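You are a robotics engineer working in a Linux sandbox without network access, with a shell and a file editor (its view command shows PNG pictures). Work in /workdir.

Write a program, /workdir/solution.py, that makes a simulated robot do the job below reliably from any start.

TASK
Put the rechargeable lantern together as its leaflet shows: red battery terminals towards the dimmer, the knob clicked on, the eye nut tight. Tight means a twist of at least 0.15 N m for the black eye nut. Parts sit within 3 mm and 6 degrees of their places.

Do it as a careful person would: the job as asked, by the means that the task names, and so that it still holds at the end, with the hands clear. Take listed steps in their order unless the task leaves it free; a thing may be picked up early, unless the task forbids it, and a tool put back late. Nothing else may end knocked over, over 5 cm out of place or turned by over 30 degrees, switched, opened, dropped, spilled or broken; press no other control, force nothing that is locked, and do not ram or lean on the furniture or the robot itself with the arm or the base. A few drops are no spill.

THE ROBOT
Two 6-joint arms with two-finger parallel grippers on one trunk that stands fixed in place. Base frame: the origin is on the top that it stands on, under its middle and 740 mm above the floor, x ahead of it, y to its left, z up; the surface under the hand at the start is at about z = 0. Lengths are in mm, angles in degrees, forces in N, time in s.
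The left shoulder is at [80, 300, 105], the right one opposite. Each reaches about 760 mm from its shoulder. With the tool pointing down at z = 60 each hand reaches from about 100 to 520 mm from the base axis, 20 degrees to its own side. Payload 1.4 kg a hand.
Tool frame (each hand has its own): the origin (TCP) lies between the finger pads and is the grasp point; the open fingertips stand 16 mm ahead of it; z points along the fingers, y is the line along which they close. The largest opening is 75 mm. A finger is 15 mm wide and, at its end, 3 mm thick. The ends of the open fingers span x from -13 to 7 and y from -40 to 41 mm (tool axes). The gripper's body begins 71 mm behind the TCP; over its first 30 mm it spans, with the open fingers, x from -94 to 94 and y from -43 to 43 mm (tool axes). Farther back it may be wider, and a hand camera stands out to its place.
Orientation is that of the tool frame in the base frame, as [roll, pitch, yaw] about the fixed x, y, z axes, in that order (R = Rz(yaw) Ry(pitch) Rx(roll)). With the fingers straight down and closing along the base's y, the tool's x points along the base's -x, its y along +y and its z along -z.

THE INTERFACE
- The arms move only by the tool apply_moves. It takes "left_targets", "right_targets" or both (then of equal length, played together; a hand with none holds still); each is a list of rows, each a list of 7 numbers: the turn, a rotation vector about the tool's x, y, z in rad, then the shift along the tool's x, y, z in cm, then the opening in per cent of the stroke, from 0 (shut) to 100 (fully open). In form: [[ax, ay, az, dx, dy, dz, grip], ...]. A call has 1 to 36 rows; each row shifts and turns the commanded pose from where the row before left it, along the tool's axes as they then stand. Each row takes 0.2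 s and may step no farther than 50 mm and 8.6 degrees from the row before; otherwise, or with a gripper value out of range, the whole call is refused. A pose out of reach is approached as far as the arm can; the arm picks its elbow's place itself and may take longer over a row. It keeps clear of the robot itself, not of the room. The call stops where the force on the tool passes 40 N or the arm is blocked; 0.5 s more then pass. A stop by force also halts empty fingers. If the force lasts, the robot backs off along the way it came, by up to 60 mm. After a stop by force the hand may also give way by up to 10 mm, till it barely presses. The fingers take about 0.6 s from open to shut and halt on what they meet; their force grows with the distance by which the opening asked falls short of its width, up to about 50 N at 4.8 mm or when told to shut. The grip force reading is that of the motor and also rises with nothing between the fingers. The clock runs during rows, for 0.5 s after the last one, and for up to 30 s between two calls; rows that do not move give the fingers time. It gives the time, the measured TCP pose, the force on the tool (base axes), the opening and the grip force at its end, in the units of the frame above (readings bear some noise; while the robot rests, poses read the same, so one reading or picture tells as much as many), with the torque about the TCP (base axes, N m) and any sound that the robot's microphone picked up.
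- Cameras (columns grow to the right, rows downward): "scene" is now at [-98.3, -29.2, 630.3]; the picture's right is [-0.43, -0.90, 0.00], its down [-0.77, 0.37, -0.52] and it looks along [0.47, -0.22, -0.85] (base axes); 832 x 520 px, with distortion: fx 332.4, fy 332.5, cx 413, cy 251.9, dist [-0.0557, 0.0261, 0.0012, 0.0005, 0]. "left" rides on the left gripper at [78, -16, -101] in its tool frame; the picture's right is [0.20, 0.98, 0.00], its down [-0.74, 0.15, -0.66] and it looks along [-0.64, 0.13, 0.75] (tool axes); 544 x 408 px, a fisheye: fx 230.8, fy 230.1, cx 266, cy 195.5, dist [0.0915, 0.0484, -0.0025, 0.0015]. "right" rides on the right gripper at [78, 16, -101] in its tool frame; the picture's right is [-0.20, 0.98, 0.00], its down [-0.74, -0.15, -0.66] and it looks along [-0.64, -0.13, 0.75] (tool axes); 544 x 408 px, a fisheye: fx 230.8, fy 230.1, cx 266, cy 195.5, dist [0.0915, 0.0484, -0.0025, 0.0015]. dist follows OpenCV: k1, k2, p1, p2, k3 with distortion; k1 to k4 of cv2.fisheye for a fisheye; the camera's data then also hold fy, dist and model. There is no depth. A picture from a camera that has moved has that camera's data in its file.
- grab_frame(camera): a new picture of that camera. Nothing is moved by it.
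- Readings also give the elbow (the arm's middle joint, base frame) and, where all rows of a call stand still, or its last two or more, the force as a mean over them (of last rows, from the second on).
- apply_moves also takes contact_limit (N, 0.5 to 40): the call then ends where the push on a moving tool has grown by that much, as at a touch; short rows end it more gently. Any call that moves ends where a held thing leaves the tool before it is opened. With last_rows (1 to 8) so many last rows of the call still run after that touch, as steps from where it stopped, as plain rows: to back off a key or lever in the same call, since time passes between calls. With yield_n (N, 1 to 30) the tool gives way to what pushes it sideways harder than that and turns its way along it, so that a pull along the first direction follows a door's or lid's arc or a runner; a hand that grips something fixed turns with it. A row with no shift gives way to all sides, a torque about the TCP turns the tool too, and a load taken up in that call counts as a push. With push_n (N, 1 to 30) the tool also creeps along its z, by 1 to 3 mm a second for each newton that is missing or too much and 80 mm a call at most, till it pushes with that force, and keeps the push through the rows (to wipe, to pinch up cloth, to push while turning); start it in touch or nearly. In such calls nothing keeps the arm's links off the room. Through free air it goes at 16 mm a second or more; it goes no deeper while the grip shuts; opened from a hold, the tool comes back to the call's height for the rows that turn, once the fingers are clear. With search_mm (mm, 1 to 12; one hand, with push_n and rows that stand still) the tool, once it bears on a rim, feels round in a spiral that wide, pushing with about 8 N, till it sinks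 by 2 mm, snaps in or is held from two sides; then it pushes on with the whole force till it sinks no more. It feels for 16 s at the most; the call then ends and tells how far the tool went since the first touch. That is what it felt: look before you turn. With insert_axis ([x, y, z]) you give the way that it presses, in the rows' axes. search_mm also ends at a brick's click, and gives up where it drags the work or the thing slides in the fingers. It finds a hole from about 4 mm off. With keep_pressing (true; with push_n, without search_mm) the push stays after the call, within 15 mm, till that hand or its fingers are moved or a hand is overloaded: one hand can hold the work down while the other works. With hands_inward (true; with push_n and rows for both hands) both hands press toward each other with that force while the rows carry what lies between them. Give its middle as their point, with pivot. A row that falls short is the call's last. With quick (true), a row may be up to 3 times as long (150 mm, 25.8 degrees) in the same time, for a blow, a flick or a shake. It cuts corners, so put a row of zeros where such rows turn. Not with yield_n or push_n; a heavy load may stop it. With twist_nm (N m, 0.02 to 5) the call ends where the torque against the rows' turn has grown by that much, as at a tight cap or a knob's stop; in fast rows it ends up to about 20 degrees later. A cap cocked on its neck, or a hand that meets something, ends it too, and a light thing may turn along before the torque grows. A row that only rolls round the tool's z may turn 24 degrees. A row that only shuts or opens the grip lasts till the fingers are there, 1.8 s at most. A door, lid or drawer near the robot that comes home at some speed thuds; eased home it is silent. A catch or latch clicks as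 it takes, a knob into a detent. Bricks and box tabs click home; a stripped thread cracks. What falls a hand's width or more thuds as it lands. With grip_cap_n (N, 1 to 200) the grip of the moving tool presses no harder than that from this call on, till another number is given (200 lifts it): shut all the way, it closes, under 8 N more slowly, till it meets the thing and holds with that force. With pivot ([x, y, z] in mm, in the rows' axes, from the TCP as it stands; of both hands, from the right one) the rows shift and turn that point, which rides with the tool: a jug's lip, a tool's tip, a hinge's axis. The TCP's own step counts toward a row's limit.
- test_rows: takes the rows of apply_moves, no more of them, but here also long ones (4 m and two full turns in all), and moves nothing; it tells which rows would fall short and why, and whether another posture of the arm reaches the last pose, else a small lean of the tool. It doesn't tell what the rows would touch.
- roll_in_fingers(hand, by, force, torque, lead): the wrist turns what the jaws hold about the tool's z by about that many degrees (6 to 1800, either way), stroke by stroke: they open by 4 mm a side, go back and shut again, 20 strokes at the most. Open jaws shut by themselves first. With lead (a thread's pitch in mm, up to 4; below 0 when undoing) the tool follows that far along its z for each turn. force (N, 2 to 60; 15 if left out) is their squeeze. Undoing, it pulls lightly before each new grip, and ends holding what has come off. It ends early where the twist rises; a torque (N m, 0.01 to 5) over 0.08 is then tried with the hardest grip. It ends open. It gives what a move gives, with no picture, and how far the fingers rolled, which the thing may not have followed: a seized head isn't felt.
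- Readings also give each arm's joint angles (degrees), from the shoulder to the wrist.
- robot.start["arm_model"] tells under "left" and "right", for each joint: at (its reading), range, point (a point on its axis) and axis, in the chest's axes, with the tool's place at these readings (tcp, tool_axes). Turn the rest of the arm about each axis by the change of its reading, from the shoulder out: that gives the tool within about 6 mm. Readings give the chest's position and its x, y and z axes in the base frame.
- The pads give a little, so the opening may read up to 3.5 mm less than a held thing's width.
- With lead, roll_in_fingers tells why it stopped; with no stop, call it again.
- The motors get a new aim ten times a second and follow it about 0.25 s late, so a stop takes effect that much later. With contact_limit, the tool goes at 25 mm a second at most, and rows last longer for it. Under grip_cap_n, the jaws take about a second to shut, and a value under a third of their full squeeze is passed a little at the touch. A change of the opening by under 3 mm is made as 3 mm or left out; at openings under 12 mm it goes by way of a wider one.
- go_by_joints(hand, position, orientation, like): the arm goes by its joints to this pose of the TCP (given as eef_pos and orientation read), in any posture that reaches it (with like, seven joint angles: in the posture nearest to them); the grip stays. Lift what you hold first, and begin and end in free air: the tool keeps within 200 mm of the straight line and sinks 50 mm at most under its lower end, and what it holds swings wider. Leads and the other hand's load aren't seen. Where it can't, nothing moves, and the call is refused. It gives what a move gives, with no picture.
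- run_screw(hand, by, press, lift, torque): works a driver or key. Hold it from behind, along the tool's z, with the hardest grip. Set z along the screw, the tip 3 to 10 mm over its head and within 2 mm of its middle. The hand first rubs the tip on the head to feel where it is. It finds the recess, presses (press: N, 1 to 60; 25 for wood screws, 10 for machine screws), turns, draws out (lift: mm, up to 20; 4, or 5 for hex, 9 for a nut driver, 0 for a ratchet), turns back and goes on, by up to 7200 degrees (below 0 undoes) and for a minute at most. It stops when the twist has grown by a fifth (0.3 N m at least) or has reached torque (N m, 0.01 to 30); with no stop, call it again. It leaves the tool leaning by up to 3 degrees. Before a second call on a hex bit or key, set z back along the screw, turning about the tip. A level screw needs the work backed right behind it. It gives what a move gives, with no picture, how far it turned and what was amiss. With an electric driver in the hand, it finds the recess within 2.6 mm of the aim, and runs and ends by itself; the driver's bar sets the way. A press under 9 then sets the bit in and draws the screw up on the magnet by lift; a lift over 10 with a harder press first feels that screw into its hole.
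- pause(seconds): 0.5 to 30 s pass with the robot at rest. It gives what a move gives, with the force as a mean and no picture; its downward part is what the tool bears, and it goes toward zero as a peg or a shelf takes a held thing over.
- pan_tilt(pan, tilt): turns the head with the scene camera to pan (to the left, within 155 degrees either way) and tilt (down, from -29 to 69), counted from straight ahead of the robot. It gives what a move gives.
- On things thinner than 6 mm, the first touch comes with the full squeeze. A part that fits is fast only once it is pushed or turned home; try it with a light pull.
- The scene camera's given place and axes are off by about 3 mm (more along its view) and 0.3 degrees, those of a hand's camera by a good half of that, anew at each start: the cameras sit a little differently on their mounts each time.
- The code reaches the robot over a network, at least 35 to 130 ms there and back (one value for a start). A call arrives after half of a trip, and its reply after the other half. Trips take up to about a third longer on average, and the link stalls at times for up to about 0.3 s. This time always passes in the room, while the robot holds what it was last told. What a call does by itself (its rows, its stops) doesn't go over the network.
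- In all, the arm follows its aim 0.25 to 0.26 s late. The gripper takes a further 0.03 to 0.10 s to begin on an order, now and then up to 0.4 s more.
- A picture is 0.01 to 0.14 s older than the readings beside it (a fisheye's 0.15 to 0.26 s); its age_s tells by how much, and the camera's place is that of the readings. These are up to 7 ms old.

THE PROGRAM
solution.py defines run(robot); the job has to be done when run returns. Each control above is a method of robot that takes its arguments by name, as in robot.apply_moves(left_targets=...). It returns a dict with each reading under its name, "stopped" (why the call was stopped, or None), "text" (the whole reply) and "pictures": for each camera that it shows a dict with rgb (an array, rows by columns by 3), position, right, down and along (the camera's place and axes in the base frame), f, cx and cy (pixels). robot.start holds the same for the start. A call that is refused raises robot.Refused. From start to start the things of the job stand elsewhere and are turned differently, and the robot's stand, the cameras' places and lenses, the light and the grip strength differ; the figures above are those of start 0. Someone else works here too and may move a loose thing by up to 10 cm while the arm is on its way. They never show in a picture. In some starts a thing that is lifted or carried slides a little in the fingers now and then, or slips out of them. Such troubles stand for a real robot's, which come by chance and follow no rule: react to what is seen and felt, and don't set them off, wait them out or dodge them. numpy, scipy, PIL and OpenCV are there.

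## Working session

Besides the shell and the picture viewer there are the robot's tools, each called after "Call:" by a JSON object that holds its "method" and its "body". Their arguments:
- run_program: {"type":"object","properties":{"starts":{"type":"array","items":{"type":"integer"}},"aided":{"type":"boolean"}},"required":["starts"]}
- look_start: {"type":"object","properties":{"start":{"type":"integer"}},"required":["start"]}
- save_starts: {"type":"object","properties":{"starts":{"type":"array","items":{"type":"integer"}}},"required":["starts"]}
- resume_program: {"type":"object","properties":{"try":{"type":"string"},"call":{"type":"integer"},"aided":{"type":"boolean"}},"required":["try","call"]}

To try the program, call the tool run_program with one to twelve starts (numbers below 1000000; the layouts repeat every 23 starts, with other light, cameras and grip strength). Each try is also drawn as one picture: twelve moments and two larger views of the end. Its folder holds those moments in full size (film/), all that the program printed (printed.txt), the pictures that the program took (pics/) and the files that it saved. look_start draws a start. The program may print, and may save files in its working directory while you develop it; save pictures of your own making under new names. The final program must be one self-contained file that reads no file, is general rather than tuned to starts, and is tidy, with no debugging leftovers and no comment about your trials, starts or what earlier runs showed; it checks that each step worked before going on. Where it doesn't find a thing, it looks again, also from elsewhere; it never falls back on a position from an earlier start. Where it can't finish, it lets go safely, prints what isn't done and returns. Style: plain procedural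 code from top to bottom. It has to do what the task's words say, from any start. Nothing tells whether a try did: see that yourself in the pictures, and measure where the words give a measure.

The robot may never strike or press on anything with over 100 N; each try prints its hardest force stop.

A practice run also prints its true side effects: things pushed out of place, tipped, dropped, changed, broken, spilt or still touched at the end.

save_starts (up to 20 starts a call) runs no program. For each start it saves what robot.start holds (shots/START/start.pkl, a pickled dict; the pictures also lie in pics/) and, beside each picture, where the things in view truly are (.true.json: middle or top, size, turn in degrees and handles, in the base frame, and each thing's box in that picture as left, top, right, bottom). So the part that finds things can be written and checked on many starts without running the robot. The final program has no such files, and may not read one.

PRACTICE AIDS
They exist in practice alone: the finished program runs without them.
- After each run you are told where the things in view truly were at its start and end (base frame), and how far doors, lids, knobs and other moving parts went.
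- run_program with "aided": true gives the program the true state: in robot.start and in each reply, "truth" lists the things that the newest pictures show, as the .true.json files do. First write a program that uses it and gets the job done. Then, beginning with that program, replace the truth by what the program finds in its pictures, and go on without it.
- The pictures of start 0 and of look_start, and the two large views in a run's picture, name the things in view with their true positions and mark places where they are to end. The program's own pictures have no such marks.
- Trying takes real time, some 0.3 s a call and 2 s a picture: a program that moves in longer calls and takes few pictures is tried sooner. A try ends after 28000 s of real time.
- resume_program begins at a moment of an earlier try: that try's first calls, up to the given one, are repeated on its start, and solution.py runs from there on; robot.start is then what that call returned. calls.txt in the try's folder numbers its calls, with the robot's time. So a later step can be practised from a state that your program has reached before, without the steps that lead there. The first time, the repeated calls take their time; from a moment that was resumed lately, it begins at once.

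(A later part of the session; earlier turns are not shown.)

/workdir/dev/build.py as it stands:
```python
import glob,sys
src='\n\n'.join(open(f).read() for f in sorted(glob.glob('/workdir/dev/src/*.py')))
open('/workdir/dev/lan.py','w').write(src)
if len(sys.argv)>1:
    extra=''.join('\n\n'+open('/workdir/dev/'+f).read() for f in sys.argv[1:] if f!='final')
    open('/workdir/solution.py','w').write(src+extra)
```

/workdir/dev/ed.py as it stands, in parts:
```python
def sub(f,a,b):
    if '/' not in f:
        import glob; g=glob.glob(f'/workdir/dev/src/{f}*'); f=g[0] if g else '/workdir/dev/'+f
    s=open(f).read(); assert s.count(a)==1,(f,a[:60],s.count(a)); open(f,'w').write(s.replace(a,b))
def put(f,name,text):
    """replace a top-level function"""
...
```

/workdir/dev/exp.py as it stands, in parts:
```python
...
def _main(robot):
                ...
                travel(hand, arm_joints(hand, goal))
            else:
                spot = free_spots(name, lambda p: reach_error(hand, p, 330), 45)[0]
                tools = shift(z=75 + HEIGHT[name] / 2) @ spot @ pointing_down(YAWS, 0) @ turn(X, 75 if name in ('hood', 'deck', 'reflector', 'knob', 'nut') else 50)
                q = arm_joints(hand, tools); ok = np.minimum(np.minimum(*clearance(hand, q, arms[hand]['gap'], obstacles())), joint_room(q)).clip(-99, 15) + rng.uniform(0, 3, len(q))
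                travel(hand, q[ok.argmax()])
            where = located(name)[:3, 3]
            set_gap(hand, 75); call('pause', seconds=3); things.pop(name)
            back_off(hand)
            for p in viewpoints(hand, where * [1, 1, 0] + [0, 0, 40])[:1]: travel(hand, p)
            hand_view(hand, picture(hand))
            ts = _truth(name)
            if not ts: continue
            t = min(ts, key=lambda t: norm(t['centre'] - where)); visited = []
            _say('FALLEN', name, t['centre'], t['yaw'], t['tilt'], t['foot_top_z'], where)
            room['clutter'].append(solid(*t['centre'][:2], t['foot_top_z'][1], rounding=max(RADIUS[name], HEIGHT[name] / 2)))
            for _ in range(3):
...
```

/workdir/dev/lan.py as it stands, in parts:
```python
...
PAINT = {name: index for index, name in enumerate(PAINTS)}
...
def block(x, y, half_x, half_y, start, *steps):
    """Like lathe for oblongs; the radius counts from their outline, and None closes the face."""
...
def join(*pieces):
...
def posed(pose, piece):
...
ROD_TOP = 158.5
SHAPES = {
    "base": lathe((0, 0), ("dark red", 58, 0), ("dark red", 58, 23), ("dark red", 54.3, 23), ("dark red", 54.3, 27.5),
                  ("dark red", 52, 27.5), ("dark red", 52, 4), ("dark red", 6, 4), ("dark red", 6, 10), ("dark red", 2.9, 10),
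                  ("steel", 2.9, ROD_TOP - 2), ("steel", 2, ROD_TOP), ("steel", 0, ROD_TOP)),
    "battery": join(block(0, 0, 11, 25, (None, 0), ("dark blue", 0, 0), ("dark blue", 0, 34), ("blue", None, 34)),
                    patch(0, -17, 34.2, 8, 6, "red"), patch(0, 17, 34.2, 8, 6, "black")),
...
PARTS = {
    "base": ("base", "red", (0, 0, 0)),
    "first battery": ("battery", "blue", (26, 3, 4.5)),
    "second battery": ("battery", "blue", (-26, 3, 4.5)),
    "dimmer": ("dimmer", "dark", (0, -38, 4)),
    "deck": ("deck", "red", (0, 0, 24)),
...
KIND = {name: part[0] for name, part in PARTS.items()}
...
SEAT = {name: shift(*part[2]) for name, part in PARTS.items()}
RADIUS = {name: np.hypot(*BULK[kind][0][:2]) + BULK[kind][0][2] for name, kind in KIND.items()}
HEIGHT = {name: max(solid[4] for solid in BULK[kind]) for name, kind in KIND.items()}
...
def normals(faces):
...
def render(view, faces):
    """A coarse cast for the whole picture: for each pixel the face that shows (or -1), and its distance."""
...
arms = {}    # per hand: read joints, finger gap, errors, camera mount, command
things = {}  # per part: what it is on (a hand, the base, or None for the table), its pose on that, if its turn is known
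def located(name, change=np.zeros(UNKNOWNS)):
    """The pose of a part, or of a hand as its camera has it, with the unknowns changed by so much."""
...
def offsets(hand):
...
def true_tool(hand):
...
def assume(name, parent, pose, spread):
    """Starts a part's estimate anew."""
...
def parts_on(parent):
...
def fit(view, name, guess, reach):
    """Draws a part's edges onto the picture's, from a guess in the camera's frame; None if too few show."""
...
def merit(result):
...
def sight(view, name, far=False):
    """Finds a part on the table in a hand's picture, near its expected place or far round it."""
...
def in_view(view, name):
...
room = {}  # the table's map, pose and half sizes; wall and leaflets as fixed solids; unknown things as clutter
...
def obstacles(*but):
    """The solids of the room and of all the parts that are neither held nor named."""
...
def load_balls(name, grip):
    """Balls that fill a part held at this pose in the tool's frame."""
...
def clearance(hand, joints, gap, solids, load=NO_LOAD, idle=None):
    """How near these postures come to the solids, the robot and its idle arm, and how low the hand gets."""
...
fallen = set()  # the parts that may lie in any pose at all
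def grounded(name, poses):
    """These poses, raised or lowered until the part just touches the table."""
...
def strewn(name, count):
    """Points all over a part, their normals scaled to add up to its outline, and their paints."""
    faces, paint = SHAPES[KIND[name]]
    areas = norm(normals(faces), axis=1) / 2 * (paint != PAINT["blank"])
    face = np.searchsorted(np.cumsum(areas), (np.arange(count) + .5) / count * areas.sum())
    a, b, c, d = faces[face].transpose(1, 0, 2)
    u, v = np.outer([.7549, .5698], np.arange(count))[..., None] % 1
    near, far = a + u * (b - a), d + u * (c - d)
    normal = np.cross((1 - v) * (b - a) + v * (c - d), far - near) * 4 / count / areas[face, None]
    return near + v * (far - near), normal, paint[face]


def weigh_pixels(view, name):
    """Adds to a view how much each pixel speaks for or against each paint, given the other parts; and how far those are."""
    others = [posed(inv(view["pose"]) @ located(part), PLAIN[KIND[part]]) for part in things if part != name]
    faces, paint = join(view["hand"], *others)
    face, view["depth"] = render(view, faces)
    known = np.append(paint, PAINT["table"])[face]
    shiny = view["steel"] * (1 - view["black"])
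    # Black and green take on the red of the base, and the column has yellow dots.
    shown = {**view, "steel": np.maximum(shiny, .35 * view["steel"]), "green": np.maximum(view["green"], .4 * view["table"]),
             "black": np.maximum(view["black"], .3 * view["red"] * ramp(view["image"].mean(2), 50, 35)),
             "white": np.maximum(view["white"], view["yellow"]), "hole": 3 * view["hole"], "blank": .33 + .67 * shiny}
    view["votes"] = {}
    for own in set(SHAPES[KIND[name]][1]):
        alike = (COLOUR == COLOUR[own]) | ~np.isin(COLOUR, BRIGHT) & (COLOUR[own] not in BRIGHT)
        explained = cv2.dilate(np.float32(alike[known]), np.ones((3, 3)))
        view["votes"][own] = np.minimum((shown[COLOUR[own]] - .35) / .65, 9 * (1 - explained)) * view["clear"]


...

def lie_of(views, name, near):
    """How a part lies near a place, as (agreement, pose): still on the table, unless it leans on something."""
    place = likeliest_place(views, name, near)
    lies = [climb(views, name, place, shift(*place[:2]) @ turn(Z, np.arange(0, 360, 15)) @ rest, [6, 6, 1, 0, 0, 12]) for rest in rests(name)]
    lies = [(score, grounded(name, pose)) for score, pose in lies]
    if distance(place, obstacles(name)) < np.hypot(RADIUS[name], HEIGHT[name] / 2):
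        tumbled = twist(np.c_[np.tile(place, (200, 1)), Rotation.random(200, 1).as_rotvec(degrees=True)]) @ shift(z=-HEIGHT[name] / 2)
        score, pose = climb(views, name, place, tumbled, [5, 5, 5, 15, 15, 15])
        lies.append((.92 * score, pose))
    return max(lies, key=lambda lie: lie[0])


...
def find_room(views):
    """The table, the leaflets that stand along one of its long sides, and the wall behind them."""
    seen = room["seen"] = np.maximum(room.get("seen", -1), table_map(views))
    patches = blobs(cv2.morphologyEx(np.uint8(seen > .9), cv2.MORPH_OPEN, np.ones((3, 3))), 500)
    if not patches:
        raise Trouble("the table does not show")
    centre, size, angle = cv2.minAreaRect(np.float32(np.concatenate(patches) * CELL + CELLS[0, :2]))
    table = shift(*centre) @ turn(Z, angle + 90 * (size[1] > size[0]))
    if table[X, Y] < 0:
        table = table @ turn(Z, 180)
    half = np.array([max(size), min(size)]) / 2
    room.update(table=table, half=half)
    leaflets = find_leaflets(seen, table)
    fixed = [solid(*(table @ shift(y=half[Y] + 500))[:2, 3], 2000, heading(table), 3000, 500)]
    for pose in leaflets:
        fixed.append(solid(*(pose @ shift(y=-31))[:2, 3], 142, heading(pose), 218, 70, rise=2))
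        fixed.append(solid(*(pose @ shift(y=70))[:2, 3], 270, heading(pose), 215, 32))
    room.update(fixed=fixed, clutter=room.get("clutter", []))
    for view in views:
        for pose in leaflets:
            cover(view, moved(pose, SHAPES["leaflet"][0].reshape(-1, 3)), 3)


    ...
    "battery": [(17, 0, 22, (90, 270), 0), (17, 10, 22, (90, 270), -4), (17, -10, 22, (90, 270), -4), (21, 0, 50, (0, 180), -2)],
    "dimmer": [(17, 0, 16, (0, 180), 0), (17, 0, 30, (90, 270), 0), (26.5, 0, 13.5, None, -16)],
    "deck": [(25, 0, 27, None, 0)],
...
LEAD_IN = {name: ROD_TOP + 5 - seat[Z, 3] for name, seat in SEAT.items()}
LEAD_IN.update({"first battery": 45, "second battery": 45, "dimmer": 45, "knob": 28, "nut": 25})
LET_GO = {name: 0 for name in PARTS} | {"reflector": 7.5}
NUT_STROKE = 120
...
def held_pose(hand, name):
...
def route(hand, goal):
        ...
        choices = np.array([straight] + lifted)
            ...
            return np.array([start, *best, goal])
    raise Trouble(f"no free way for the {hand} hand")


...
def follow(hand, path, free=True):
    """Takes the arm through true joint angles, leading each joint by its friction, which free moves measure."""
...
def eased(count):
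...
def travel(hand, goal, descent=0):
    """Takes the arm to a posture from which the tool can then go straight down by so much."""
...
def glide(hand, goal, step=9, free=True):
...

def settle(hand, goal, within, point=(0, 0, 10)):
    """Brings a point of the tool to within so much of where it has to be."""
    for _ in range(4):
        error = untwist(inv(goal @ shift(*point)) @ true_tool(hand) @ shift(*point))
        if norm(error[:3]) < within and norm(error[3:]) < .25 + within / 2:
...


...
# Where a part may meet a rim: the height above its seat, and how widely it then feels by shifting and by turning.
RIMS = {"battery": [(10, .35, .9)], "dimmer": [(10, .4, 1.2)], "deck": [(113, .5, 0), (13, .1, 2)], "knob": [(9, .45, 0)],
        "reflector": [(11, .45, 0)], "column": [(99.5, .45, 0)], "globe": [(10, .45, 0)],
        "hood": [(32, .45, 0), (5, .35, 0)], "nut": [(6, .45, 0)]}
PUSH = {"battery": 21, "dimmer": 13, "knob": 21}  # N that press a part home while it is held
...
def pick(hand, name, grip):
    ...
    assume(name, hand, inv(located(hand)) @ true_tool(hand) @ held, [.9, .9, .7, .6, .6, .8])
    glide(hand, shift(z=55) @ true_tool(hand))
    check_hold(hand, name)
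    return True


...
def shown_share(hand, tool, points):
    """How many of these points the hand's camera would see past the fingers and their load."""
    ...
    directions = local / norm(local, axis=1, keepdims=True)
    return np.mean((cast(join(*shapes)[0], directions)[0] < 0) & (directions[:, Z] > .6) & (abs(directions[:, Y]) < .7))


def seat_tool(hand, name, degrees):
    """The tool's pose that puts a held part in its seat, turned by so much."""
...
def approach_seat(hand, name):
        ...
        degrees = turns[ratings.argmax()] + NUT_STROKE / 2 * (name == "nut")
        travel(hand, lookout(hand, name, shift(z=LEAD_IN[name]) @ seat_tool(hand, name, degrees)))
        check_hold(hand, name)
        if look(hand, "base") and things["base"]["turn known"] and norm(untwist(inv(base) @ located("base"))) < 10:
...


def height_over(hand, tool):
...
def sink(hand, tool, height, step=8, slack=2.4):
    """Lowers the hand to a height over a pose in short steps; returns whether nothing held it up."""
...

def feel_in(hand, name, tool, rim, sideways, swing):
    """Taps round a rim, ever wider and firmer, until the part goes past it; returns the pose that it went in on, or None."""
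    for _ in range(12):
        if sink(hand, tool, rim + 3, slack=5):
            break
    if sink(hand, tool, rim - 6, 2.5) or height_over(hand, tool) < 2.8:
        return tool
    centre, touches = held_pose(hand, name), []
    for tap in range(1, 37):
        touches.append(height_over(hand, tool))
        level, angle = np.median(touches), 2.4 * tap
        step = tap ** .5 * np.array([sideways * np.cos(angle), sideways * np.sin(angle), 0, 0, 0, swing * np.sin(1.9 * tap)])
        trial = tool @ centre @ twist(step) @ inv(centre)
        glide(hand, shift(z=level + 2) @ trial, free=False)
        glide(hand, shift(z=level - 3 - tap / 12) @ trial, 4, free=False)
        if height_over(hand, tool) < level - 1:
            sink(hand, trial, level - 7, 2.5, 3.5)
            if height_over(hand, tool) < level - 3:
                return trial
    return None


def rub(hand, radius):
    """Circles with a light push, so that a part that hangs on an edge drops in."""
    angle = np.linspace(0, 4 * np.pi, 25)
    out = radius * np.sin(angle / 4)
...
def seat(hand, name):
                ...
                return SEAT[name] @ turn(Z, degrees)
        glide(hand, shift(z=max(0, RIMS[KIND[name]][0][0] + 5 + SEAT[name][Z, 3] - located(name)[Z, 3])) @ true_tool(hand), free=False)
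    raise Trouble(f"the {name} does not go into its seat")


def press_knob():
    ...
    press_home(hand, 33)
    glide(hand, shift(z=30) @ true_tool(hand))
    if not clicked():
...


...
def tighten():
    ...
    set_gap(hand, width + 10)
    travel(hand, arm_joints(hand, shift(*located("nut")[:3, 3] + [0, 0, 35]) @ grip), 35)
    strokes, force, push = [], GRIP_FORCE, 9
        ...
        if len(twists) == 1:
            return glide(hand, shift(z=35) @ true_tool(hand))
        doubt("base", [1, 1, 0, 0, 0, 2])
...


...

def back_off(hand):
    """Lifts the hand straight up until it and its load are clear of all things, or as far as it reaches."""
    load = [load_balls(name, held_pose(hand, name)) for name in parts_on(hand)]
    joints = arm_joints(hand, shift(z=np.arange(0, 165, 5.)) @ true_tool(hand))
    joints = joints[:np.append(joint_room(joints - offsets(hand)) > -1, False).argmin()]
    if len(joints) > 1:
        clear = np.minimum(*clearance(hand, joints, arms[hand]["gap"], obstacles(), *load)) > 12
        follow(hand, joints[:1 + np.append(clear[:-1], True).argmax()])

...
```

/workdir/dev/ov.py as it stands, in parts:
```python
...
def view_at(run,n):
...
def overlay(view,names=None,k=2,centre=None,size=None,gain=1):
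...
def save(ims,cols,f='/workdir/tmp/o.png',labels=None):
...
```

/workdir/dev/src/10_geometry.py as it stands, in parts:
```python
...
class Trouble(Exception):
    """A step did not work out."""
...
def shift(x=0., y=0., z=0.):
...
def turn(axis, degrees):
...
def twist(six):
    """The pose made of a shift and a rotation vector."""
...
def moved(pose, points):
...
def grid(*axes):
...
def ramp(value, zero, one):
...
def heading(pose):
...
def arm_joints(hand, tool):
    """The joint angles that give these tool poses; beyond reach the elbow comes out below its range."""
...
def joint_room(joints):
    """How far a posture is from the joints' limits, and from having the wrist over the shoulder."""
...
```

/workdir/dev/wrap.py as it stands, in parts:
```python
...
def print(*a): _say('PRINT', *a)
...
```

```bash
cd /workdir/dev; cp exp.py exp_collect.py; echo "" > exp.py; cat > /workdir/tmp/e1.py <<'EOF'
import sys; sys.path.insert(0,'/workdir/dev')
from ed import *
sub('85','(abs(directions[:, Y]) < .7))','(abs(directions[:, Y]) < .62))')
put('85','lookout','''
def lookout(hand, name, above, tried):
    """A posture near a pose of the tool, if it can be with the load over the rod's top, from which the base shows."""
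    rim = moved(turn(Z, np.arange(0, 360, 20)), np.array([[RADIUS["base"], 0, 22.]]))[:, 0]
    marks = moved(located("base"), np.r_[rim, grid([0], [0], range(70, 160, 15))])
    higher = max(0, ROD_TOP + 5 - SEAT[name][Z, 3] - LEAD_IN[name])
    steps = grid([0, -50, 50, -100, 100], [0, -50, 50, -100, 100], np.unique([0, higher]))
    tools = shift(*steps.T) @ above
    joints = arm_joints(hand, tools)
    near = clearance(hand, joints, arms[hand]["gap"], obstacles(), load_balls(name, held_pose(hand, name)))[0]
    rating = np.array([min(shown_share(hand, tool, marks), .75) for tool in tools]) - norm(steps - [0, 0, higher], axis=1) / 1000
    for earlier in tried:
        rating -= .4 * ramp(abs(joints - earlier).max(1), 15, 0)
    rating[1:] -= 9 * ((joint_room(joints - offsets(hand)) < 2) | (near < min(8, near[0])))[1:]
    return joints[rating.argmax()]
''')
sub('85','''    for _ in range(4):
        base, turns = located("base")''','''    tried = []
    for _ in range(4):
        base, turns = located("base")''')
sub('85','''        travel(hand, lookout(hand, name, shift(z=LEAD_IN[name]) @ seat_tool(hand, name, degrees)))
''','''        tried.append(lookout(hand, name, shift(z=LEAD_IN[name]) @ seat_tool(hand, name, degrees), tried))
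        travel(hand, tried[-1])
''')
sub('85','''    travel(hand, arm_joints(hand, shift(*located("nut")[:3, 3] + [0, 0, 35]) @ grip), 35)''',
 '''    travel(hand, arm_joints(hand, shift(*located("nut")[:3, 3] + [0, 0, LEAD_IN["nut"]]) @ grip), LEAD_IN["nut"])''')
sub('85','return glide(hand, shift(z=35) @ true_tool(hand))','return lift(hand, 35)')
sub('60','''    raise Trouble(f"no free way for the {hand} hand")''','''    arms[hand]["barred"].append(goal)
    raise Trouble(f"no free way for the {hand} hand")''')
sub('70','''def settle(hand''','''def reachable(hand, path):
    """As much of a path as the arm can follow."""
    return path[:np.append(joint_room(path - offsets(hand)) > -1.5, False).argmin()]


def lift(hand, height, free=True):
    """Takes the hand straight up by so much, or as far as it reaches."""
    path = reachable(hand, arm_joints(hand, shift(z=height * eased(1 + int(height / 6))) @ true_tool(hand)))
    if len(path):
        follow(hand, path, free)


def settle(hand''')
put('85','back_off','''
def back_off(hand):
    """Lifts the hand until it and its load are clear of all things, or as clear as they get."""
    load = [load_balls(name, held_pose(hand, name)) for name in parts_on(hand)]
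    path = reachable(hand, arm_joints(hand, shift(z=np.arange(0, 165, 5.)) @ true_tool(hand)))
    if len(path):
        lift(hand, 5 * np.minimum(*clearance(hand, path, arms[hand]["gap"], obstacles(), *load)).clip(max=12).argmax())
''')
put('85','feel_in','''
def feel_in(hand, name, tool, rim, sideways, swing):
    """Taps round a rim, ever wider and firmer, until the part goes past it; returns the pose that it went in on, or None."""
    for _ in range(12):
        if sink(hand, tool, rim + 3, slack=5):
            break
    if sink(hand, tool, rim - 6, 2.5) or height_over(hand, tool) < 2.8:
        return tool
    centre, touches, trial, drift = held_pose(hand, name), [], tool, np.zeros(2)
    for tap in range(1, 37):
        touches.append(height_over(hand, tool))
        level, angle = np.median(touches), 2.4 * tap
        step = tap ** .5 * np.array([sideways * np.cos(angle), sideways * np.sin(angle), 0, 0, 0, swing * np.sin(1.9 * tap)])
        if len(reachable(hand, arm_joints(hand, shift(z=[level + 4, level - 7]) @ tool @ centre @ twist(1.3 * step) @ inv(centre)))) < 2:
            continue
        drift = (drift + .35 * ((true_tool(hand) - trial) @ centre)[:2, 3]).clip(-2, 2)
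        trial = tool @ centre @ twist(step) @ inv(centre)
        glide(hand, shift(*-drift, level + 3) @ trial, free=False)
        glide(hand, shift(*-drift, level - 3 - tap / 12) @ trial, 4, free=False)
        if height_over(hand, tool) < level - 1:
            sink(hand, shift(*-drift) @ trial, level - 7, 2.5, 3.5)
            if height_over(hand, tool) < level - 3:
                return shift(*-drift) @ trial
    return None
''')
sub('85','''RIMS = {"battery": [(10, .35, .9)], "dimmer": [(10, .4, 1.2)], "deck": [(113, .5, 0), (13, .1, 2)], "knob": [(9, .45, 0)],
        "reflector": [(11, .45, 0)], "column": [(99.5, .45, 0)], "globe": [(10, .45, 0)],
        "hood": [(32, .45, 0), (5, .35, 0)], "nut": [(6, .45, 0)]}''','''RIMS = {"battery": [(10, .5, .55)], "dimmer": [(10, .5, 1)], "deck": [(113, .6, 0), (13, .1, 2)], "knob": [(9, .55, 0)],
        "reflector": [(13, .55, 0)], "column": [(99.5, .55, 0)], "globe": [(10, .55, 0)],
        "hood": [(32, .55, 0), (5, .4, 0)], "nut": [(6, .55, 0)]}''')
sub('60','{"reflector": 7.5}','{"reflector": 8.5}')
sub('85','''    glide(hand, shift(z=55) @ true_tool(hand))
    check_hold''','''    lift(hand, 55)
    check_hold''')
sub('85','''        glide(hand, shift(z=max(0, RIMS[KIND[name]][0][0] + 5 + SEAT[name][Z, 3] - located(name)[Z, 3])) @ true_tool(hand), free=False)''',
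 '''        lift(hand, max(0, RIMS[KIND[name]][0][0] + 5 + SEAT[name][Z, 3] - located(name)[Z, 3]), free=False)''')
sub('85','''    glide(hand, shift(z=30) @ true_tool(hand))''','''    lift(hand, 30)''')
sub('85','''    glide(hand, shift(z=55) @ true_tool(hand))''','''    lift(hand, 55)''')
EOF
python3 /workdir/tmp/e1.py; grep -n "lift" src/*.py | grep -v "lift(" 
```

```text
src/60_plan.py:41:def rate_path(hand, tools, lifts, gap, solids, own=(), slack=0):
src/60_plan.py:43:    joints = arm_joints(hand, shift(z=np.array(lifts, float)) @ tools[..., None, :, :])
src/60_plan.py:65:    lifts = np.linspace(LET_GO[name], LEAD_IN[name], 2 + int(LEAD_IN[name] / 28))
src/60_plan.py:68:    ratings = [rate_path(hand, base @ SEAT[name] @ turn(Z, degrees) @ tools, lifts, gap, solids, own, slack) for degrees in turns]
src/60_plan.py:225:    lifted = [np.array([start, goal]) + [0, -a, -b, c, 0, 0] for a, b, c in grid([0, 12, 30], [0, 15], [0, 20])]
src/60_plan.py:227:        choices = np.array([straight] + lifted)
src/85_handle.py:30:    for lift in (25, 0):
src/85_handle.py:35:        settle(hand, shift(z=lift) @ located(name) @ tool, 2 if lift else 1.1)
src/90_run.py:92:    """After a mishap: lifts the hands clear, and sets down what they still hold."""
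```

```bash
cd /workdir/dev; grep -h "plan_part" -A1 /workdir/runs/02[012]*/log.txt | grep -B1 -E "\(2,[0-9]+,[0-9]+\)" | grep -A1 dimmer | head -20; grep -h "plan_part(dimmer" /workdir/runs/02[012]*/log.txt | wc -l; cat util.py; SKIP='sight|travel' ./lg 22_47 | grep -A28 "push_in(.*reflector" | head -60
```

```text
[ 179]  plan_part(dimmer,10) t=23
[ 179]  -> (left,(2,2,15),None) tilt -50
--
[ 364]  plan_part(dimmer,24) t=31
[ 364]  -> (right,(2,11,6),None) tilt -5
--
[ 439]  plan_part(dimmer,10) t=22
[ 439]  -> (right,(2,14,2),None) tilt 10
--
[ 549]  plan_part(dimmer,24) t=31
[ 549]  -> (left,(2,11,30),None) tilt -5
27
import lan as L, pickle, json, glob, numpy as np, cv2, time
from lan import *
from mont import montage,label,crop
np.set_printoptions(precision=2,suppress=True,linewidth=170)
TRUE={'lantern base':'base','blue battery':'battery','dimmer switch':'dimmer','lantern deck':'deck','reflector ring':'reflector','lamp column':'column','clear globe':'globe','lantern hood':'hood','black eye nut':'nut','yellow dimmer knob':'knob','lantern leaflet':'leaflet'}
def read_tool(r,h):
    T=shift(*r[h+'_eef_pos']);T[:3,:3]=Rotation.from_euler('xyz',r[h+'_orientation'],degrees=True).as_matrix();return T
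def fake_init(r):
    table_shades.clear();things.clear();covariance[:]=0;room.clear()
    for h in HANDS:
        arms[h]=dict(joints=arm_joints(h,read_tool(r,h)),gap=r[h+'_finger_gap'],errors=np.zeros(18),barred=[]);doubt(h,ARM_SPREAD)
        if 'pictures' in r: arms[h]['mount']=inv(read_tool(r,h))@camera_pose(r['pictures'][h])
def layout(s):
    d={}
    for f in glob.glob(f'/workdir/shots/{s%23}/pics/*.true.json'):
        for t in json.load(open(f))['things']:
            if t['name'] in TRUE: d[t['name'],tuple(t['centre'])]=t
    return [(TRUE[t['name']],shift(*t['centre'][:2])@turn(Z,t['yaw'])) for t in d.values()]
def draw(im,view,shape,pose,col=(255,255,0)):
    uv=pixels(view,moved(inv(view['pose'])@pose,shape[0].reshape(-1,3)))
    cv2.polylines(im,[cv2.convexHull(np.int32(uv.clip(-2000,2000)))],True,col,1)
[ 414] push_in(right,reflector,<324.5,-154.2,63.2,90>)
[ 414] feel_in(right,reflector,<324.5,-154.2,63.2,90>,11,0.5,0)
[ 414] sink(right,<324.5,-154.2,63.2,90>,14){'slack': 5} -> True h 13.8
[ 415] glide(right,<324.5,-154.2,74.4,90>,4){'free': False} err [-0.12 0.16 1.39] [-0.01 -0.06 -0.1 ]
[ 416] glide(right,<324.5,-154.2,71.9,90>,4){'free': False} err [ 0.75 -0.81 1.56] [-0.28 0.04 0.09]
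[ 417] glide(right,<324.5,-154.2,69.4,90>,4){'free': False} err [-0.05 0.07 1.24] [-0.35 0.03 -0.01]
[ 418] glide(right,<324.5,-154.2,68.2,90>,4){'free': False} err [ 0.74 -0.41 1.9 ] [-0.49 0.24 0.1 ]
[ 418] sink(right,<324.5,-154.2,63.2,90>,5,2.5) -> True h 6.9
[ 418] -> <324.5,-154.2,63.2,90> 
[ 418] -> True 
[ 419] check_hold(right,reflector) -> right q0.85 s1 d[-0.06 0.1 0.22 0.14 0.22 -0.05] held [-0.71 0.17 16.71] mid [ 325.83 -149.32 61.38] yaw 29 tilt 0.3 TRUE [330.0, -1
[ 419] refine(right,base) -> True q0.85 s4 <324.8,-149.0,0.1,-41>
[ 419] -> <0.0,0.0,47.0,70> 
[ 419] let_go(right)
[ 421] set_gap(right,49.3) gap 48.8 force 0.0
[ 422] examine(right,reflector)
[ 424] look(right,reflector)
[ 425] sits(right,reflector) -> True q0.82 s2 d[ 0.15 0.26 0.61 3.48 -0.42 -0.11] [ 0. -0. 47.] tilt [-0. -0.]
[ 425] refine(right,reflector,5) -> True q0.85 s2 d[ 0.07 -0.01 0.64 0.16 -0.05 0.14] [ 0.04 0.06 47.64] tilt [ 0.14 -0.1 ]
[ 425] -> True 
[ 425] -> True errors [-1.01 0.16 0.37 1.41 -0.34 -1.18] [ 1.66 1.78 -3. -0. -0.36 0.06]
[ 425] -> True 
[ 425] TRUTH [('tern base', [329.0, -145.0, 79.0], -38.0, 0, [0.0, 159.0]), ('ctor ring', [330.0, -145.0, 54.0], 109.0, 0, [47.0, 60.0])]
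[ 425] place_part(column)
[ 425] locate(column)
[ 425] park(left)
[ 425] examine(right,column)
[ 427] look(right,column)
[ 428] -> True 
```

```bash
cd /workdir/dev; cat > /workdir/tmp/e2.py <<'EOF'
import sys; sys.path.insert(0,'/workdir/dev')
from ed import *
sub('85','"reflector": [(13, .55, 0)]','"reflector": [(14, .55, 0)]')
sub('85','''    for lift in (25, 0):''','''    for height in (25, 0):''')
sub('85','shift(z=lift) @ located(name) @ tool, 2 if lift else 1.1','shift(z=height) @ located(name) @ tool, 2 if height else 1.1')
sub('60',', (26.5, 0, 13.5, None, -16)]',']')
EOF
python3 /workdir/tmp/e2.py; python3 build.py; (timeout 550 python3 t4.py 0 1 2 3 4 5 6 7 8 9 10 11 > /workdir/tmp/a.txt &  timeout 550 python3 t4.py 12 13 14 15 16 17 18 19 20 21 22 > /workdir/tmp/b.txt; wait); cat /workdir/tmp/a.txt /workdir/tmp/b.txt | sed 's/base.*|//' | cut -c1-200
```

```text
0 miss[]  fir:r0 sec:r40 dim:r-5>r-40 dec:r-55 kno:r5 ref:r20 col:r-20 glo:r-35 hoo:r-20 nut:r-35 4s
1 miss[]  fir:r15 sec:r35 dim:l-5>r-40 dec:r30 kno:r20 ref:r20 col:r-35 glo:r-25 hoo:r-25 nut:r-30 3s
2 miss[]  fir:r-10>r-50 sec:r-15>r10 dim:r-40 dec:r-55 kno:r-5 ref:r20 col:r-20 glo:r-30 hoo:r-50 nut:r-35 4s
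3 miss[]  fir:r-45 sec:r5 dim:r-5>r-40 dec:r25 kno:r10 ref:r-20>r20 col:r-25 glo:r-25 hoo:r-20 nut:r-30 3s
4 miss[]  fir:l-35>r-50 sec:r10 dim:l-5>r-40 dec:l-5>r30 kno:r0 ref:r20 col:r-20 glo:r-25 hoo:r-15 nut:r-35 11s
5 miss[]  fir:r-10>r10 sec:r10 dim:FAIL dec:r-5>r25 kno:r-5 ref:r-20>r20 col:r-25 glo:r-30 hoo:r-20 nut:r-40 11s
6 miss[]  fir:r15 sec:r10 dim:r-40 dec:r25 kno:r-5 ref:r20 col:r-20 glo:r-40 hoo:r-15 nut:r-30 2s
7 miss['knob']  fir:r-50 sec:r-55 dim:l-5>r-40 dec:l-5>r30 ref:r25 col:r-30 glo:r-30 hoo:r-25 nut:r-45 4s
8 miss[]  fir:r15>r35 sec:r5 dim:r-40 dec:r30 kno:r25 ref:r30 col:r-25 glo:r-25 hoo:r-15 nut:r-30 10s
9 miss[]  fir:r0 sec:r0 dim:l-5>r-40 dec:r25 kno:r-5 ref:r25 col:r-25 glo:r-35 hoo:r-20 nut:r-40 11s
10 miss[]  fir:r-25>r15 sec:r5 dim:r-40 dec:r-5>r30 kno:r-45 ref:r25 col:r-25 glo:r-30 hoo:r-15 nut:r-30 11s
11 miss[]  fir:r0>r15 sec:r5 dim:r-40 dec:r-55 kno:r25 ref:r20 col:r-25 glo:r-45 hoo:r-50 nut:r-30 3s
12 miss[]  fir:r-5>r-50 sec:r5 dim:r-40 dec:r-55 kno:r-5 ref:r20 col:r-20 glo:r-25 hoo:r-15 nut:r-30 10s
13 miss[]  fir:r25>r10 sec:r-5>r35 dim:r-40 dec:r-55 kno:r-40 ref:r20 col:r-20 glo:r-25 hoo:r-30 nut:r-30 5s
14 miss[]  fir:r15 sec:r10 dim:r-40 dec:r30 kno:r5 ref:r20 col:r-30 glo:r-25 hoo:r-15 nut:r-30 9s
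15 miss[]  fir:r0 sec:r-45 dim:r-40 dec:l30 kno:l10 ref:r20 col:r-25 glo:r-25 hoo:r-20 nut:r-35 10s
16 miss[]  fir:r-30>r10 sec:r10 dim:r-40 dec:l-5>r30 kno:r30 ref:r20 col:r-25 glo:r-30 hoo:r-20 nut:r-40 4s
17 miss[]  fir:r0 sec:r-5>r-45 dim:r-40 dec:r25 kno:r15 ref:r25 col:r-25 glo:r-30 hoo:r-20 nut:r-40 4s
18 miss[]  fir:r15 sec:r-45 dim:l-40 dec:r30 kno:r-5 ref:r25 col:r-20 glo:r-25 hoo:r-15 nut:r-30 8s
19 miss[]  fir:l-15>l-50 sec:l-15>r-50 dim:l-10>r-40 dec:l30 kno:l-5 ref:l20 col:l-20 glo:r-25 hoo:r-15 nut:l-30 12s
20 miss[]  fir:r0 sec:r5 dim:r-5>r-40 dec:r30 kno:r5 ref:r25 col:r-20 glo:r-25 hoo:r-30 nut:r-30 10s
21 miss[]  fir:r0 sec:r-45 dim:r-35 dec:r30 kno:r5 ref:r20 col:r-20 glo:r-25 hoo:r-15 nut:r-20 9s
22 miss[]  fir:r15 sec:r10 dim:r-40 dec:r-5>r30 kno:r-5 ref:r-25>r20 col:r-25 glo:r-25 hoo:r-20 nut:r-35 3s
```

```bash
cd /workdir/dev; cat > /workdir/tmp/e2.py <<'EOF'
import sys; sys.path.insert(0,'/workdir/dev')
from ed import *
sub('60','(17, 0, 30, (90, 270), 0)]','(17, 0, 30, (90, 270), 0), (26.5, 0, 13.5, None, -24)]')
sub('52','''    areas = norm(normals(faces), axis=1) / 2 * (paint != PAINT["blank"])
    face = np.searchsorted(np.cumsum(areas), (np.arange(count) + .5) / count * areas.sum())''','''    areas = norm(normals(faces), axis=1) / 2
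    face = np.searchsorted(np.cumsum(areas), (np.arange(count) + .5) / count * areas.sum())''')
sub('52','''    faces, paint = join(view["hand"], *others)
    face, view["depth"] = render(view, faces)
    known = np.append(paint, PAINT["table"])[face]''','''    half_x, half_y = room["half"] - 10
    others += [posed(inv(view["pose"]) @ room["table"], block(0, 0, half_x, half_y, (0, -9), ("table", None, -9)))]
    others += [posed(inv(view["pose"]) @ pose, SHAPES["leaflet"]) for pose in room["leaflets"]]
    faces, paint = join(view["hand"], *others)
    face, view["depth"] = render(view, faces)
    known = np.append(paint, PAINT["blank"])[face]''')
sub('55','room.update(fixed=fixed, clutter','room.update(leaflets=leaflets, fixed=fixed, clutter')
sub('52','''    lies = [(score, grounded(name, pose)) for score, pose in lies]
''','''    lies = [(score, grounded(name, pose) if on_table(name, pose) else pose) for score, pose in lies]
''')
sub('52','''def lie_of(''','''def on_table(name, pose):
    """Whether a part at this pose is too low, and too far from the base and the deck, to lie on anything else."""
    under = [part for part in ("base", "deck") if part != name and part in things and norm((located(part) - pose)[:2, 3]) < RADIUS[part]]
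    return not under and (pose - grounded(name, pose))[Z, 3] < 9


def lie_of(''')
EOF
python3 /workdir/tmp/e2.py; python3 build.py; cat > t5.py <<'EOF'
from ov import *
S=pickle.load(open('/workdir/tmp/fallen.pkl','rb')); ims=[];lab=[]
NEG=os.environ.get('NEG')
def leaf():
    room['leaflets']=[shift(p[0],p[1])@turn(Z,p[3])@shift(y=31) for p in room['fixed'] if p[8]]
def quality(views,name,pose):
    assume(name,None,pose,[2,2,2,4,4,4]); out=[]
    for v in views:
        v=dict(v); r=None
        loc=inv(v['pose'])@pose
        things[name]['pose']=located(v['camera'])@arms[v['camera']]['mount']@loc
        keep={n:things.pop(n) for n in list(things) if n!=name}
        r=fit(v,name,loc,5); things.update(keep); out.append(merit(r))
    things[name]['pose']=pose
    return np.array(out)
for j,s in enumerate(sorted(S,key=lambda s:KIND[s['name']])):
    name=s['name']
    if len(sys.argv)>1 and KIND[name] not in sys.argv[1:]: continue
    if NEG: name=[n for n in list(PARTS)[2:] if KIND[n]!=KIND[name]][(j*3+int(NEG))%8]
    views=[]; t0=time.time()
    for n in s['shots']:
        v=view_at(s['run'],n); leaf()
        if name in things and norm(located(name)[:2,3]-s['where'][:2])<200: break
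        things.pop(name,None)
        for part in sorted(parts_on(None),key=lambda p:-RADIUS[p]):
            if in_view(v,part): sight(v,part)
        weigh_pixels(v,name); views.append(v)
    if len(views)<3: continue
    room['clutter']=[c for c in room['clutter'] if norm(np.array(c[:2])-s['centre'][:2])>1]
    sc,pose=lie_of(views,name,s['where'])
    c=moved(pose,np.array([[0,0,HEIGHT[name]/2]]))[0]
    print(s['run'][3:],s['name'],name*bool(NEG),f"{sc:.2f}",(c-s['centre']).round(),f"tilt {np.degrees(np.arccos(pose[2,2].clip(-1,1))):.0f}/{s['tilt']:.0f} yaw {heading(pose):.0f}/{s['yaw']:.0f} {time.time()-t0:.0f}s",quality(views,name,pose),flush=True)
    if s['tilt']>5 or s['z'][0]>1 or pose[2,2]<.99 or NEG:
        sz=int(np.clip(3.2*max(RADIUS[name],HEIGHT[name]/2)*1.3+25,60,200))
        for v in views[:2]: ims.append(cv2.resize(overlay(v,[name],3,name,sz),(150,150),interpolation=cv2.INTER_AREA)); lab.append(s['run'][3:]+name*bool(NEG))
save(ims,10,labels=lab,f='/workdir/tmp/'+('n' if NEG else 'o')+'.png')
EOF
(timeout 550 python3 t5.py > /workdir/tmp/a.txt 2>&1 &  NEG=0 timeout 550 python3 t5.py > /workdir/tmp/b.txt 2>&1; wait); cat /workdir/tmp/a.txt; echo; cat /workdir/tmp/b.txt
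```

```text
47 first battery  0.56 [-2. -4. -0.] tilt 42/42 yaw -118/-119 5s [0.65 0.75 0.86]
47 second battery  0.36 [-11.  -7.   1.] tilt 0/0 yaw 55/60 3s [0.86 0.89 0.77]
104 first battery  0.42 [-7. -2.  0.] tilt 0/0 yaw 62/64 4s [0.92 0.86 0.87]
104 second battery  0.42 [-6. -1. -1.] tilt 62/62 yaw -129/-126 5s [0.82 0.9  0.83]
108 first battery  0.73 [-3. -6. -7.] tilt 90/90 yaw -24/180 6s [0.5  0.88 0.91]
108 second battery  0.33 [-12.  -7.   0.] tilt 0/0 yaw 76/80 3s [0.72 0.8  0.89]
112 first battery  0.33 [ 1. -4.  0.] tilt 0/0 yaw -116/-113 3s [0.86 0.85 0.72]
47 column  0.87 [-11.  -8.   0.] tilt 90/90 yaw -179/93 1s [0.88 0.92 0.7 ]
108 column  0.79 [ 2. -2.  1.] tilt 90/90 yaw 12/-77 2s [0.93 0.93 0.86]
112 column  0.88 [ 6. -1.  1.] tilt 90/90 yaw 111/-157 1s [0.92 0.59 0.95]
47 deck  1.23 [ 1. -1. -1.] tilt 0/0 yaw 11/-35 1s [0.89 0.95 0.79]
104 deck  1.30 [-7.  2. -1.] tilt 0/0 yaw 45/-46 1s [0.85 0.97 0.91]
108 deck  1.11 [ 6. -6. -1.] tilt 0/0 yaw 154/88 1s [0.98 0.92 0.89]
112 deck  1.19 [ 1.  5. -1.] tilt 0/0 yaw -120/174 2s [0.96 0.97 0.88]
47 dimmer  0.51 [-8. -5.  0.] tilt 90/90 yaw -178/-177 3s [0.63 0.61 0.69]
108 dimmer  0.75 [-8. -7.  0.] tilt 90/90 yaw 56/-125 3s [0.65 0.61 0.64]
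112 dimmer  0.14 [ 3.  1. -1.] tilt 0/0 yaw 18/14 5s [0.86 0.54 0.55]
47 globe  0.37 [ -5. -10.  -0.] tilt 0/0 yaw -87/-103 2s [0.88 0.71 0.89]
104 globe  0.26 [-8. -7. -0.] tilt 0/0 yaw -25/128 1s [0.88 0.59 0.54]
108 globe  0.12 [-5. -9.  0.] tilt 0/0 yaw -117/168 1s [0.92 0.92 0.87]
112 globe  0.29 [6. 2. 0.] tilt 0/0 yaw -106/111 1s [0.9  0.72 0.97]
47 hood  1.26 [ -9. -12.  -1.] tilt 0/0 yaw -137/-34 2s [0.77 0.94 0.8 ]
104 hood  1.17 [-7.  2. -1.] tilt 0/0 yaw 105/-22 1s [0.84 0.93 0.72]
108 hood  1.44 [-60. -26.  -0.] tilt 0/0 yaw -170/149 1s [0.81 0.95 0.96]
112 hood  1.48 [ 2.  2. -0.] tilt 0/0 yaw -68/129 1s [0.88 0.97 0.95]
108 knob  0.85 [  9. -10.   0.] tilt 90/90 yaw -169/98 2s [0.79 0.89 0.89]
112 knob  0.69 [-24.  12.   0.] tilt 90/88 yaw 113/-101 2s [0.87 0.71 0.91]
47 nut  0.65 [-17.  -9.   1.] tilt 128/129 yaw 1/-88 3s [0.77 0.76 0.91]
104 nut  0.48 [-7. -1. -0.] tilt 90/90 yaw -101/-9 3s [0.89 0.85 0.82]
108 nut  0.69 [-2. -7.  1.] tilt 128/127 yaw 166/69 3s [0.78 0.85 0.84]
112 nut  0.43 [5. 2. 0.] tilt 0/0 yaw -144/-10 2s [0.86 0.89 0.87]
47 reflector  0.83 [-7. -7. -1.] tilt 0/0 yaw -63/-107 1s [0.9  0.89 0.86]
104 reflector  0.75 [-7. -3. -1.] tilt 0/0 yaw 76/166 2s [0.9  0.83 0.89]
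108 reflector  0.71 [-4. -6. -1.] tilt 0/0 yaw -25/27 1s [0.93 0.91 0.88]
112 reflector  0.80 [ 2.  2. -1.] tilt 0/0 yaw 136/25 2s [0.91 0.9  0.84]

47 first battery dimmer -0.05 [  3. -20. -22.] tilt 90/42 yaw -47/-119 5s [0.11 0.15 0.18]
47 second battery reflector -0.12 [-14. -12. -10.] tilt 0/0 yaw -110/60 1s [0.29 0.13 0.21]
104 first battery hood -0.54 [33. -4. -3.] tilt 0/0 yaw 78/64 2s [ 0.02 -0.   -0.  ]
104 second battery deck -0.07 [-34.   9. -19.] tilt 0/62 yaw 32/-126 4s [0.77 0.82 0.78]
108 first battery column -0.18 [ 4. -9.  4.] tilt 2/90 yaw 144/180 3s [0.3  0.48 0.39]
108 second battery nut -0.11 [-35.  -7.  -3.] tilt 90/0 yaw -93/80 2s [0.14 0.12 0.42]
112 first battery knob -0.19 [ -31. -146.   -9.] tilt 90/0 yaw -73/-113 2s [-0.    0.    0.11]
47 column globe -0.19 [-15. -11.  14.] tilt 90/90 yaw -151/93 2s [0.02 0.08 0.04]
108 column second battery 0.35 [ 92. -86.   7.] tilt 90/90 yaw 150/-77 4s [0.67 0.75 0.  ]
112 column knob -0.36 [22.  2. -4.] tilt 180/90 yaw 91/-157 1s [0.18 0.08 0.08]
47 deck hood 1.65 [-4. -6.  9.] tilt 180/0 yaw 71/-35 1s [0.05 0.   0.14]
104 deck dimmer 0.17 [-120. -161.   -3.] tilt 90/0 yaw -175/-46 3s [0.21 0.26 0.56]
108 deck column 0.13 [-129. -184.   -7.] tilt 90/0 yaw 10/88 1s [0.67 0.59 0.61]
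112 deck nut 0.09 [ -30. -138.   -7.] tilt 128/0 yaw -148/174 3s [0.17 0.   0.15]
47 dimmer knob 0.00 [ -74. -111.   -1.] tilt 0/90 yaw 8/-177 2s [0 0 0]
108 dimmer globe -0.36 [-28.  11.  34.] tilt 0/90 yaw -117/-125 2s [0.06 0.1  0.11]
112 dimmer second battery -0.19 [ 25. -16.  -7.] tilt 93/0 yaw 177/14 6s [0.22 0.4  0.33]
47 globe knob 0.00 [ 40.  90. -18.] tilt 90/0 yaw 25/-103 2s [ 0.06  0.16 -0.  ]
104 globe hood -0.13 [-135.  -71.  -28.] tilt 0/0 yaw 104/128 1s [-0.    0.14  0.06]
108 globe dimmer 0.06 [-156.  -95.  -27.] tilt 90/0 yaw -129/168 3s [0.14 0.29 0.24]
112 globe reflector 0.12 [ 29. -14. -26.] tilt 0/0 yaw -98/111 1s [0.2  0.19 0.05]
47 hood nut -0.28 [-16.  23.  -0.] tilt 90/0 yaw -20/-34 2s [ 0.02 -0.    0.1 ]
104 hood deck 0.19 [ 9. 11.  3.] tilt 0/0 yaw -82/-22 1s [ 0.13 -0.04  0.05]
108 hood column 0.00 [-26. 184.  -3.] tilt 90/0 yaw -76/149 1s [0.41 0.35 0.46]
112 hood second battery -0.31 [ 46. -24.   3.] tilt 180/0 yaw 70/129 3s [ 0.07 -0.    0.01]
108 knob reflector 0.01 [-177.  146.   18.] tilt 110/90 yaw -9/98 2s [0 0 0]
112 knob hood -0.00 [-206.  134.    6.] tilt 0/88 yaw -54/-101 3s [-0. -0.  0.]
47 nut dimmer 0.41 [-26.  -5.  -2.] tilt 90/129 yaw 74/-88 3s [0.22 0.25 0.2 ]
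104 nut reflector -0.23 [ 7. -3. -8.] tilt 0/90 yaw 97/-9 2s [0.17 0.14 0.09]
108 nut hood 0.27 [-244.  -76.    3.] tilt 0/127 yaw 157/69 2s [0.76 0.   0.89]
112 nut deck 0.01 [104. 148. 108.] tilt 28/0 yaw -79/-10 3s [0.   0.17 0.  ]
47 reflector globe -0.23 [-16.  -3.  35.] tilt 0/0 yaw 109/-107 3s [0.13 0.08 0.08]
104 reflector second battery 0.07 [-174.  -79.   20.] tilt 90/0 yaw -41/166 5s [0.39 0.   0.56]
108 reflector knob 0.00 [-150.  -91.    0.] tilt 0/0 yaw 165/27 3s [-0.01 -0.01 -0.  ]
112 reflector hood 0.02 [134.  28.  28.] tilt 114/0 yaw 149/25 3s [0.18 0.   0.12]
```

```bash
cd /workdir/dev; for k in "first battery" "second battery" dimmer deck knob reflector column globe hood nut; do echo -n "$k: "; grep -h "sits(.*$k" /workdir/runs/02[012]*/log.txt | sed -E 's/.*-> (T|F)[a-z]* +(q[0-9.]+ s[0-9]+|None).*/\1\2/; s/q0//; s/ s/\//' | tr '\n' ' '; echo; done
```

```text
first battery: T.94/1 T.91/1 T.84/1 T.91/1 T.93/1 T.91/1 T.84/1 T.83/1 T.66/0 T.88/0 T.88/1 
second battery: T.97/0 T.94/1 T.74/1 T.96/1 T.90/1 T.73/2 T.94/2 T.90/2 
dimmer: T.64/2 T.87/3 T.78/1 T.68/2 T.82/3 T.87/1 T.84/3 T.74/2 
deck: T.98/0 T.90/0 T.97/0 T.98/0 T.98/0 T.94/1 
knob: T.86/1 T.89/0 T.86/3 T.85/0 T.84/2 T.87/3 
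reflector: T.83/2 T.89/2 T.87/1 T.94/3 T.88/2 T.82/2 
column: T.89/3 T.85/2 T.90/2 T.86/2 T.84/2 T.76/2 
globe: T.68/2 T.61/0 T.63/0 T.62/1 T.68/3 T.68/2 
hood: T.89/0 T.93/0 T.84/0 T.93/0 T.94/0 T.87/0 
nut: T.78/1 T.87/1 T.82/1 T.67/1 F.32/1 T.73/2 T.48/1 
```

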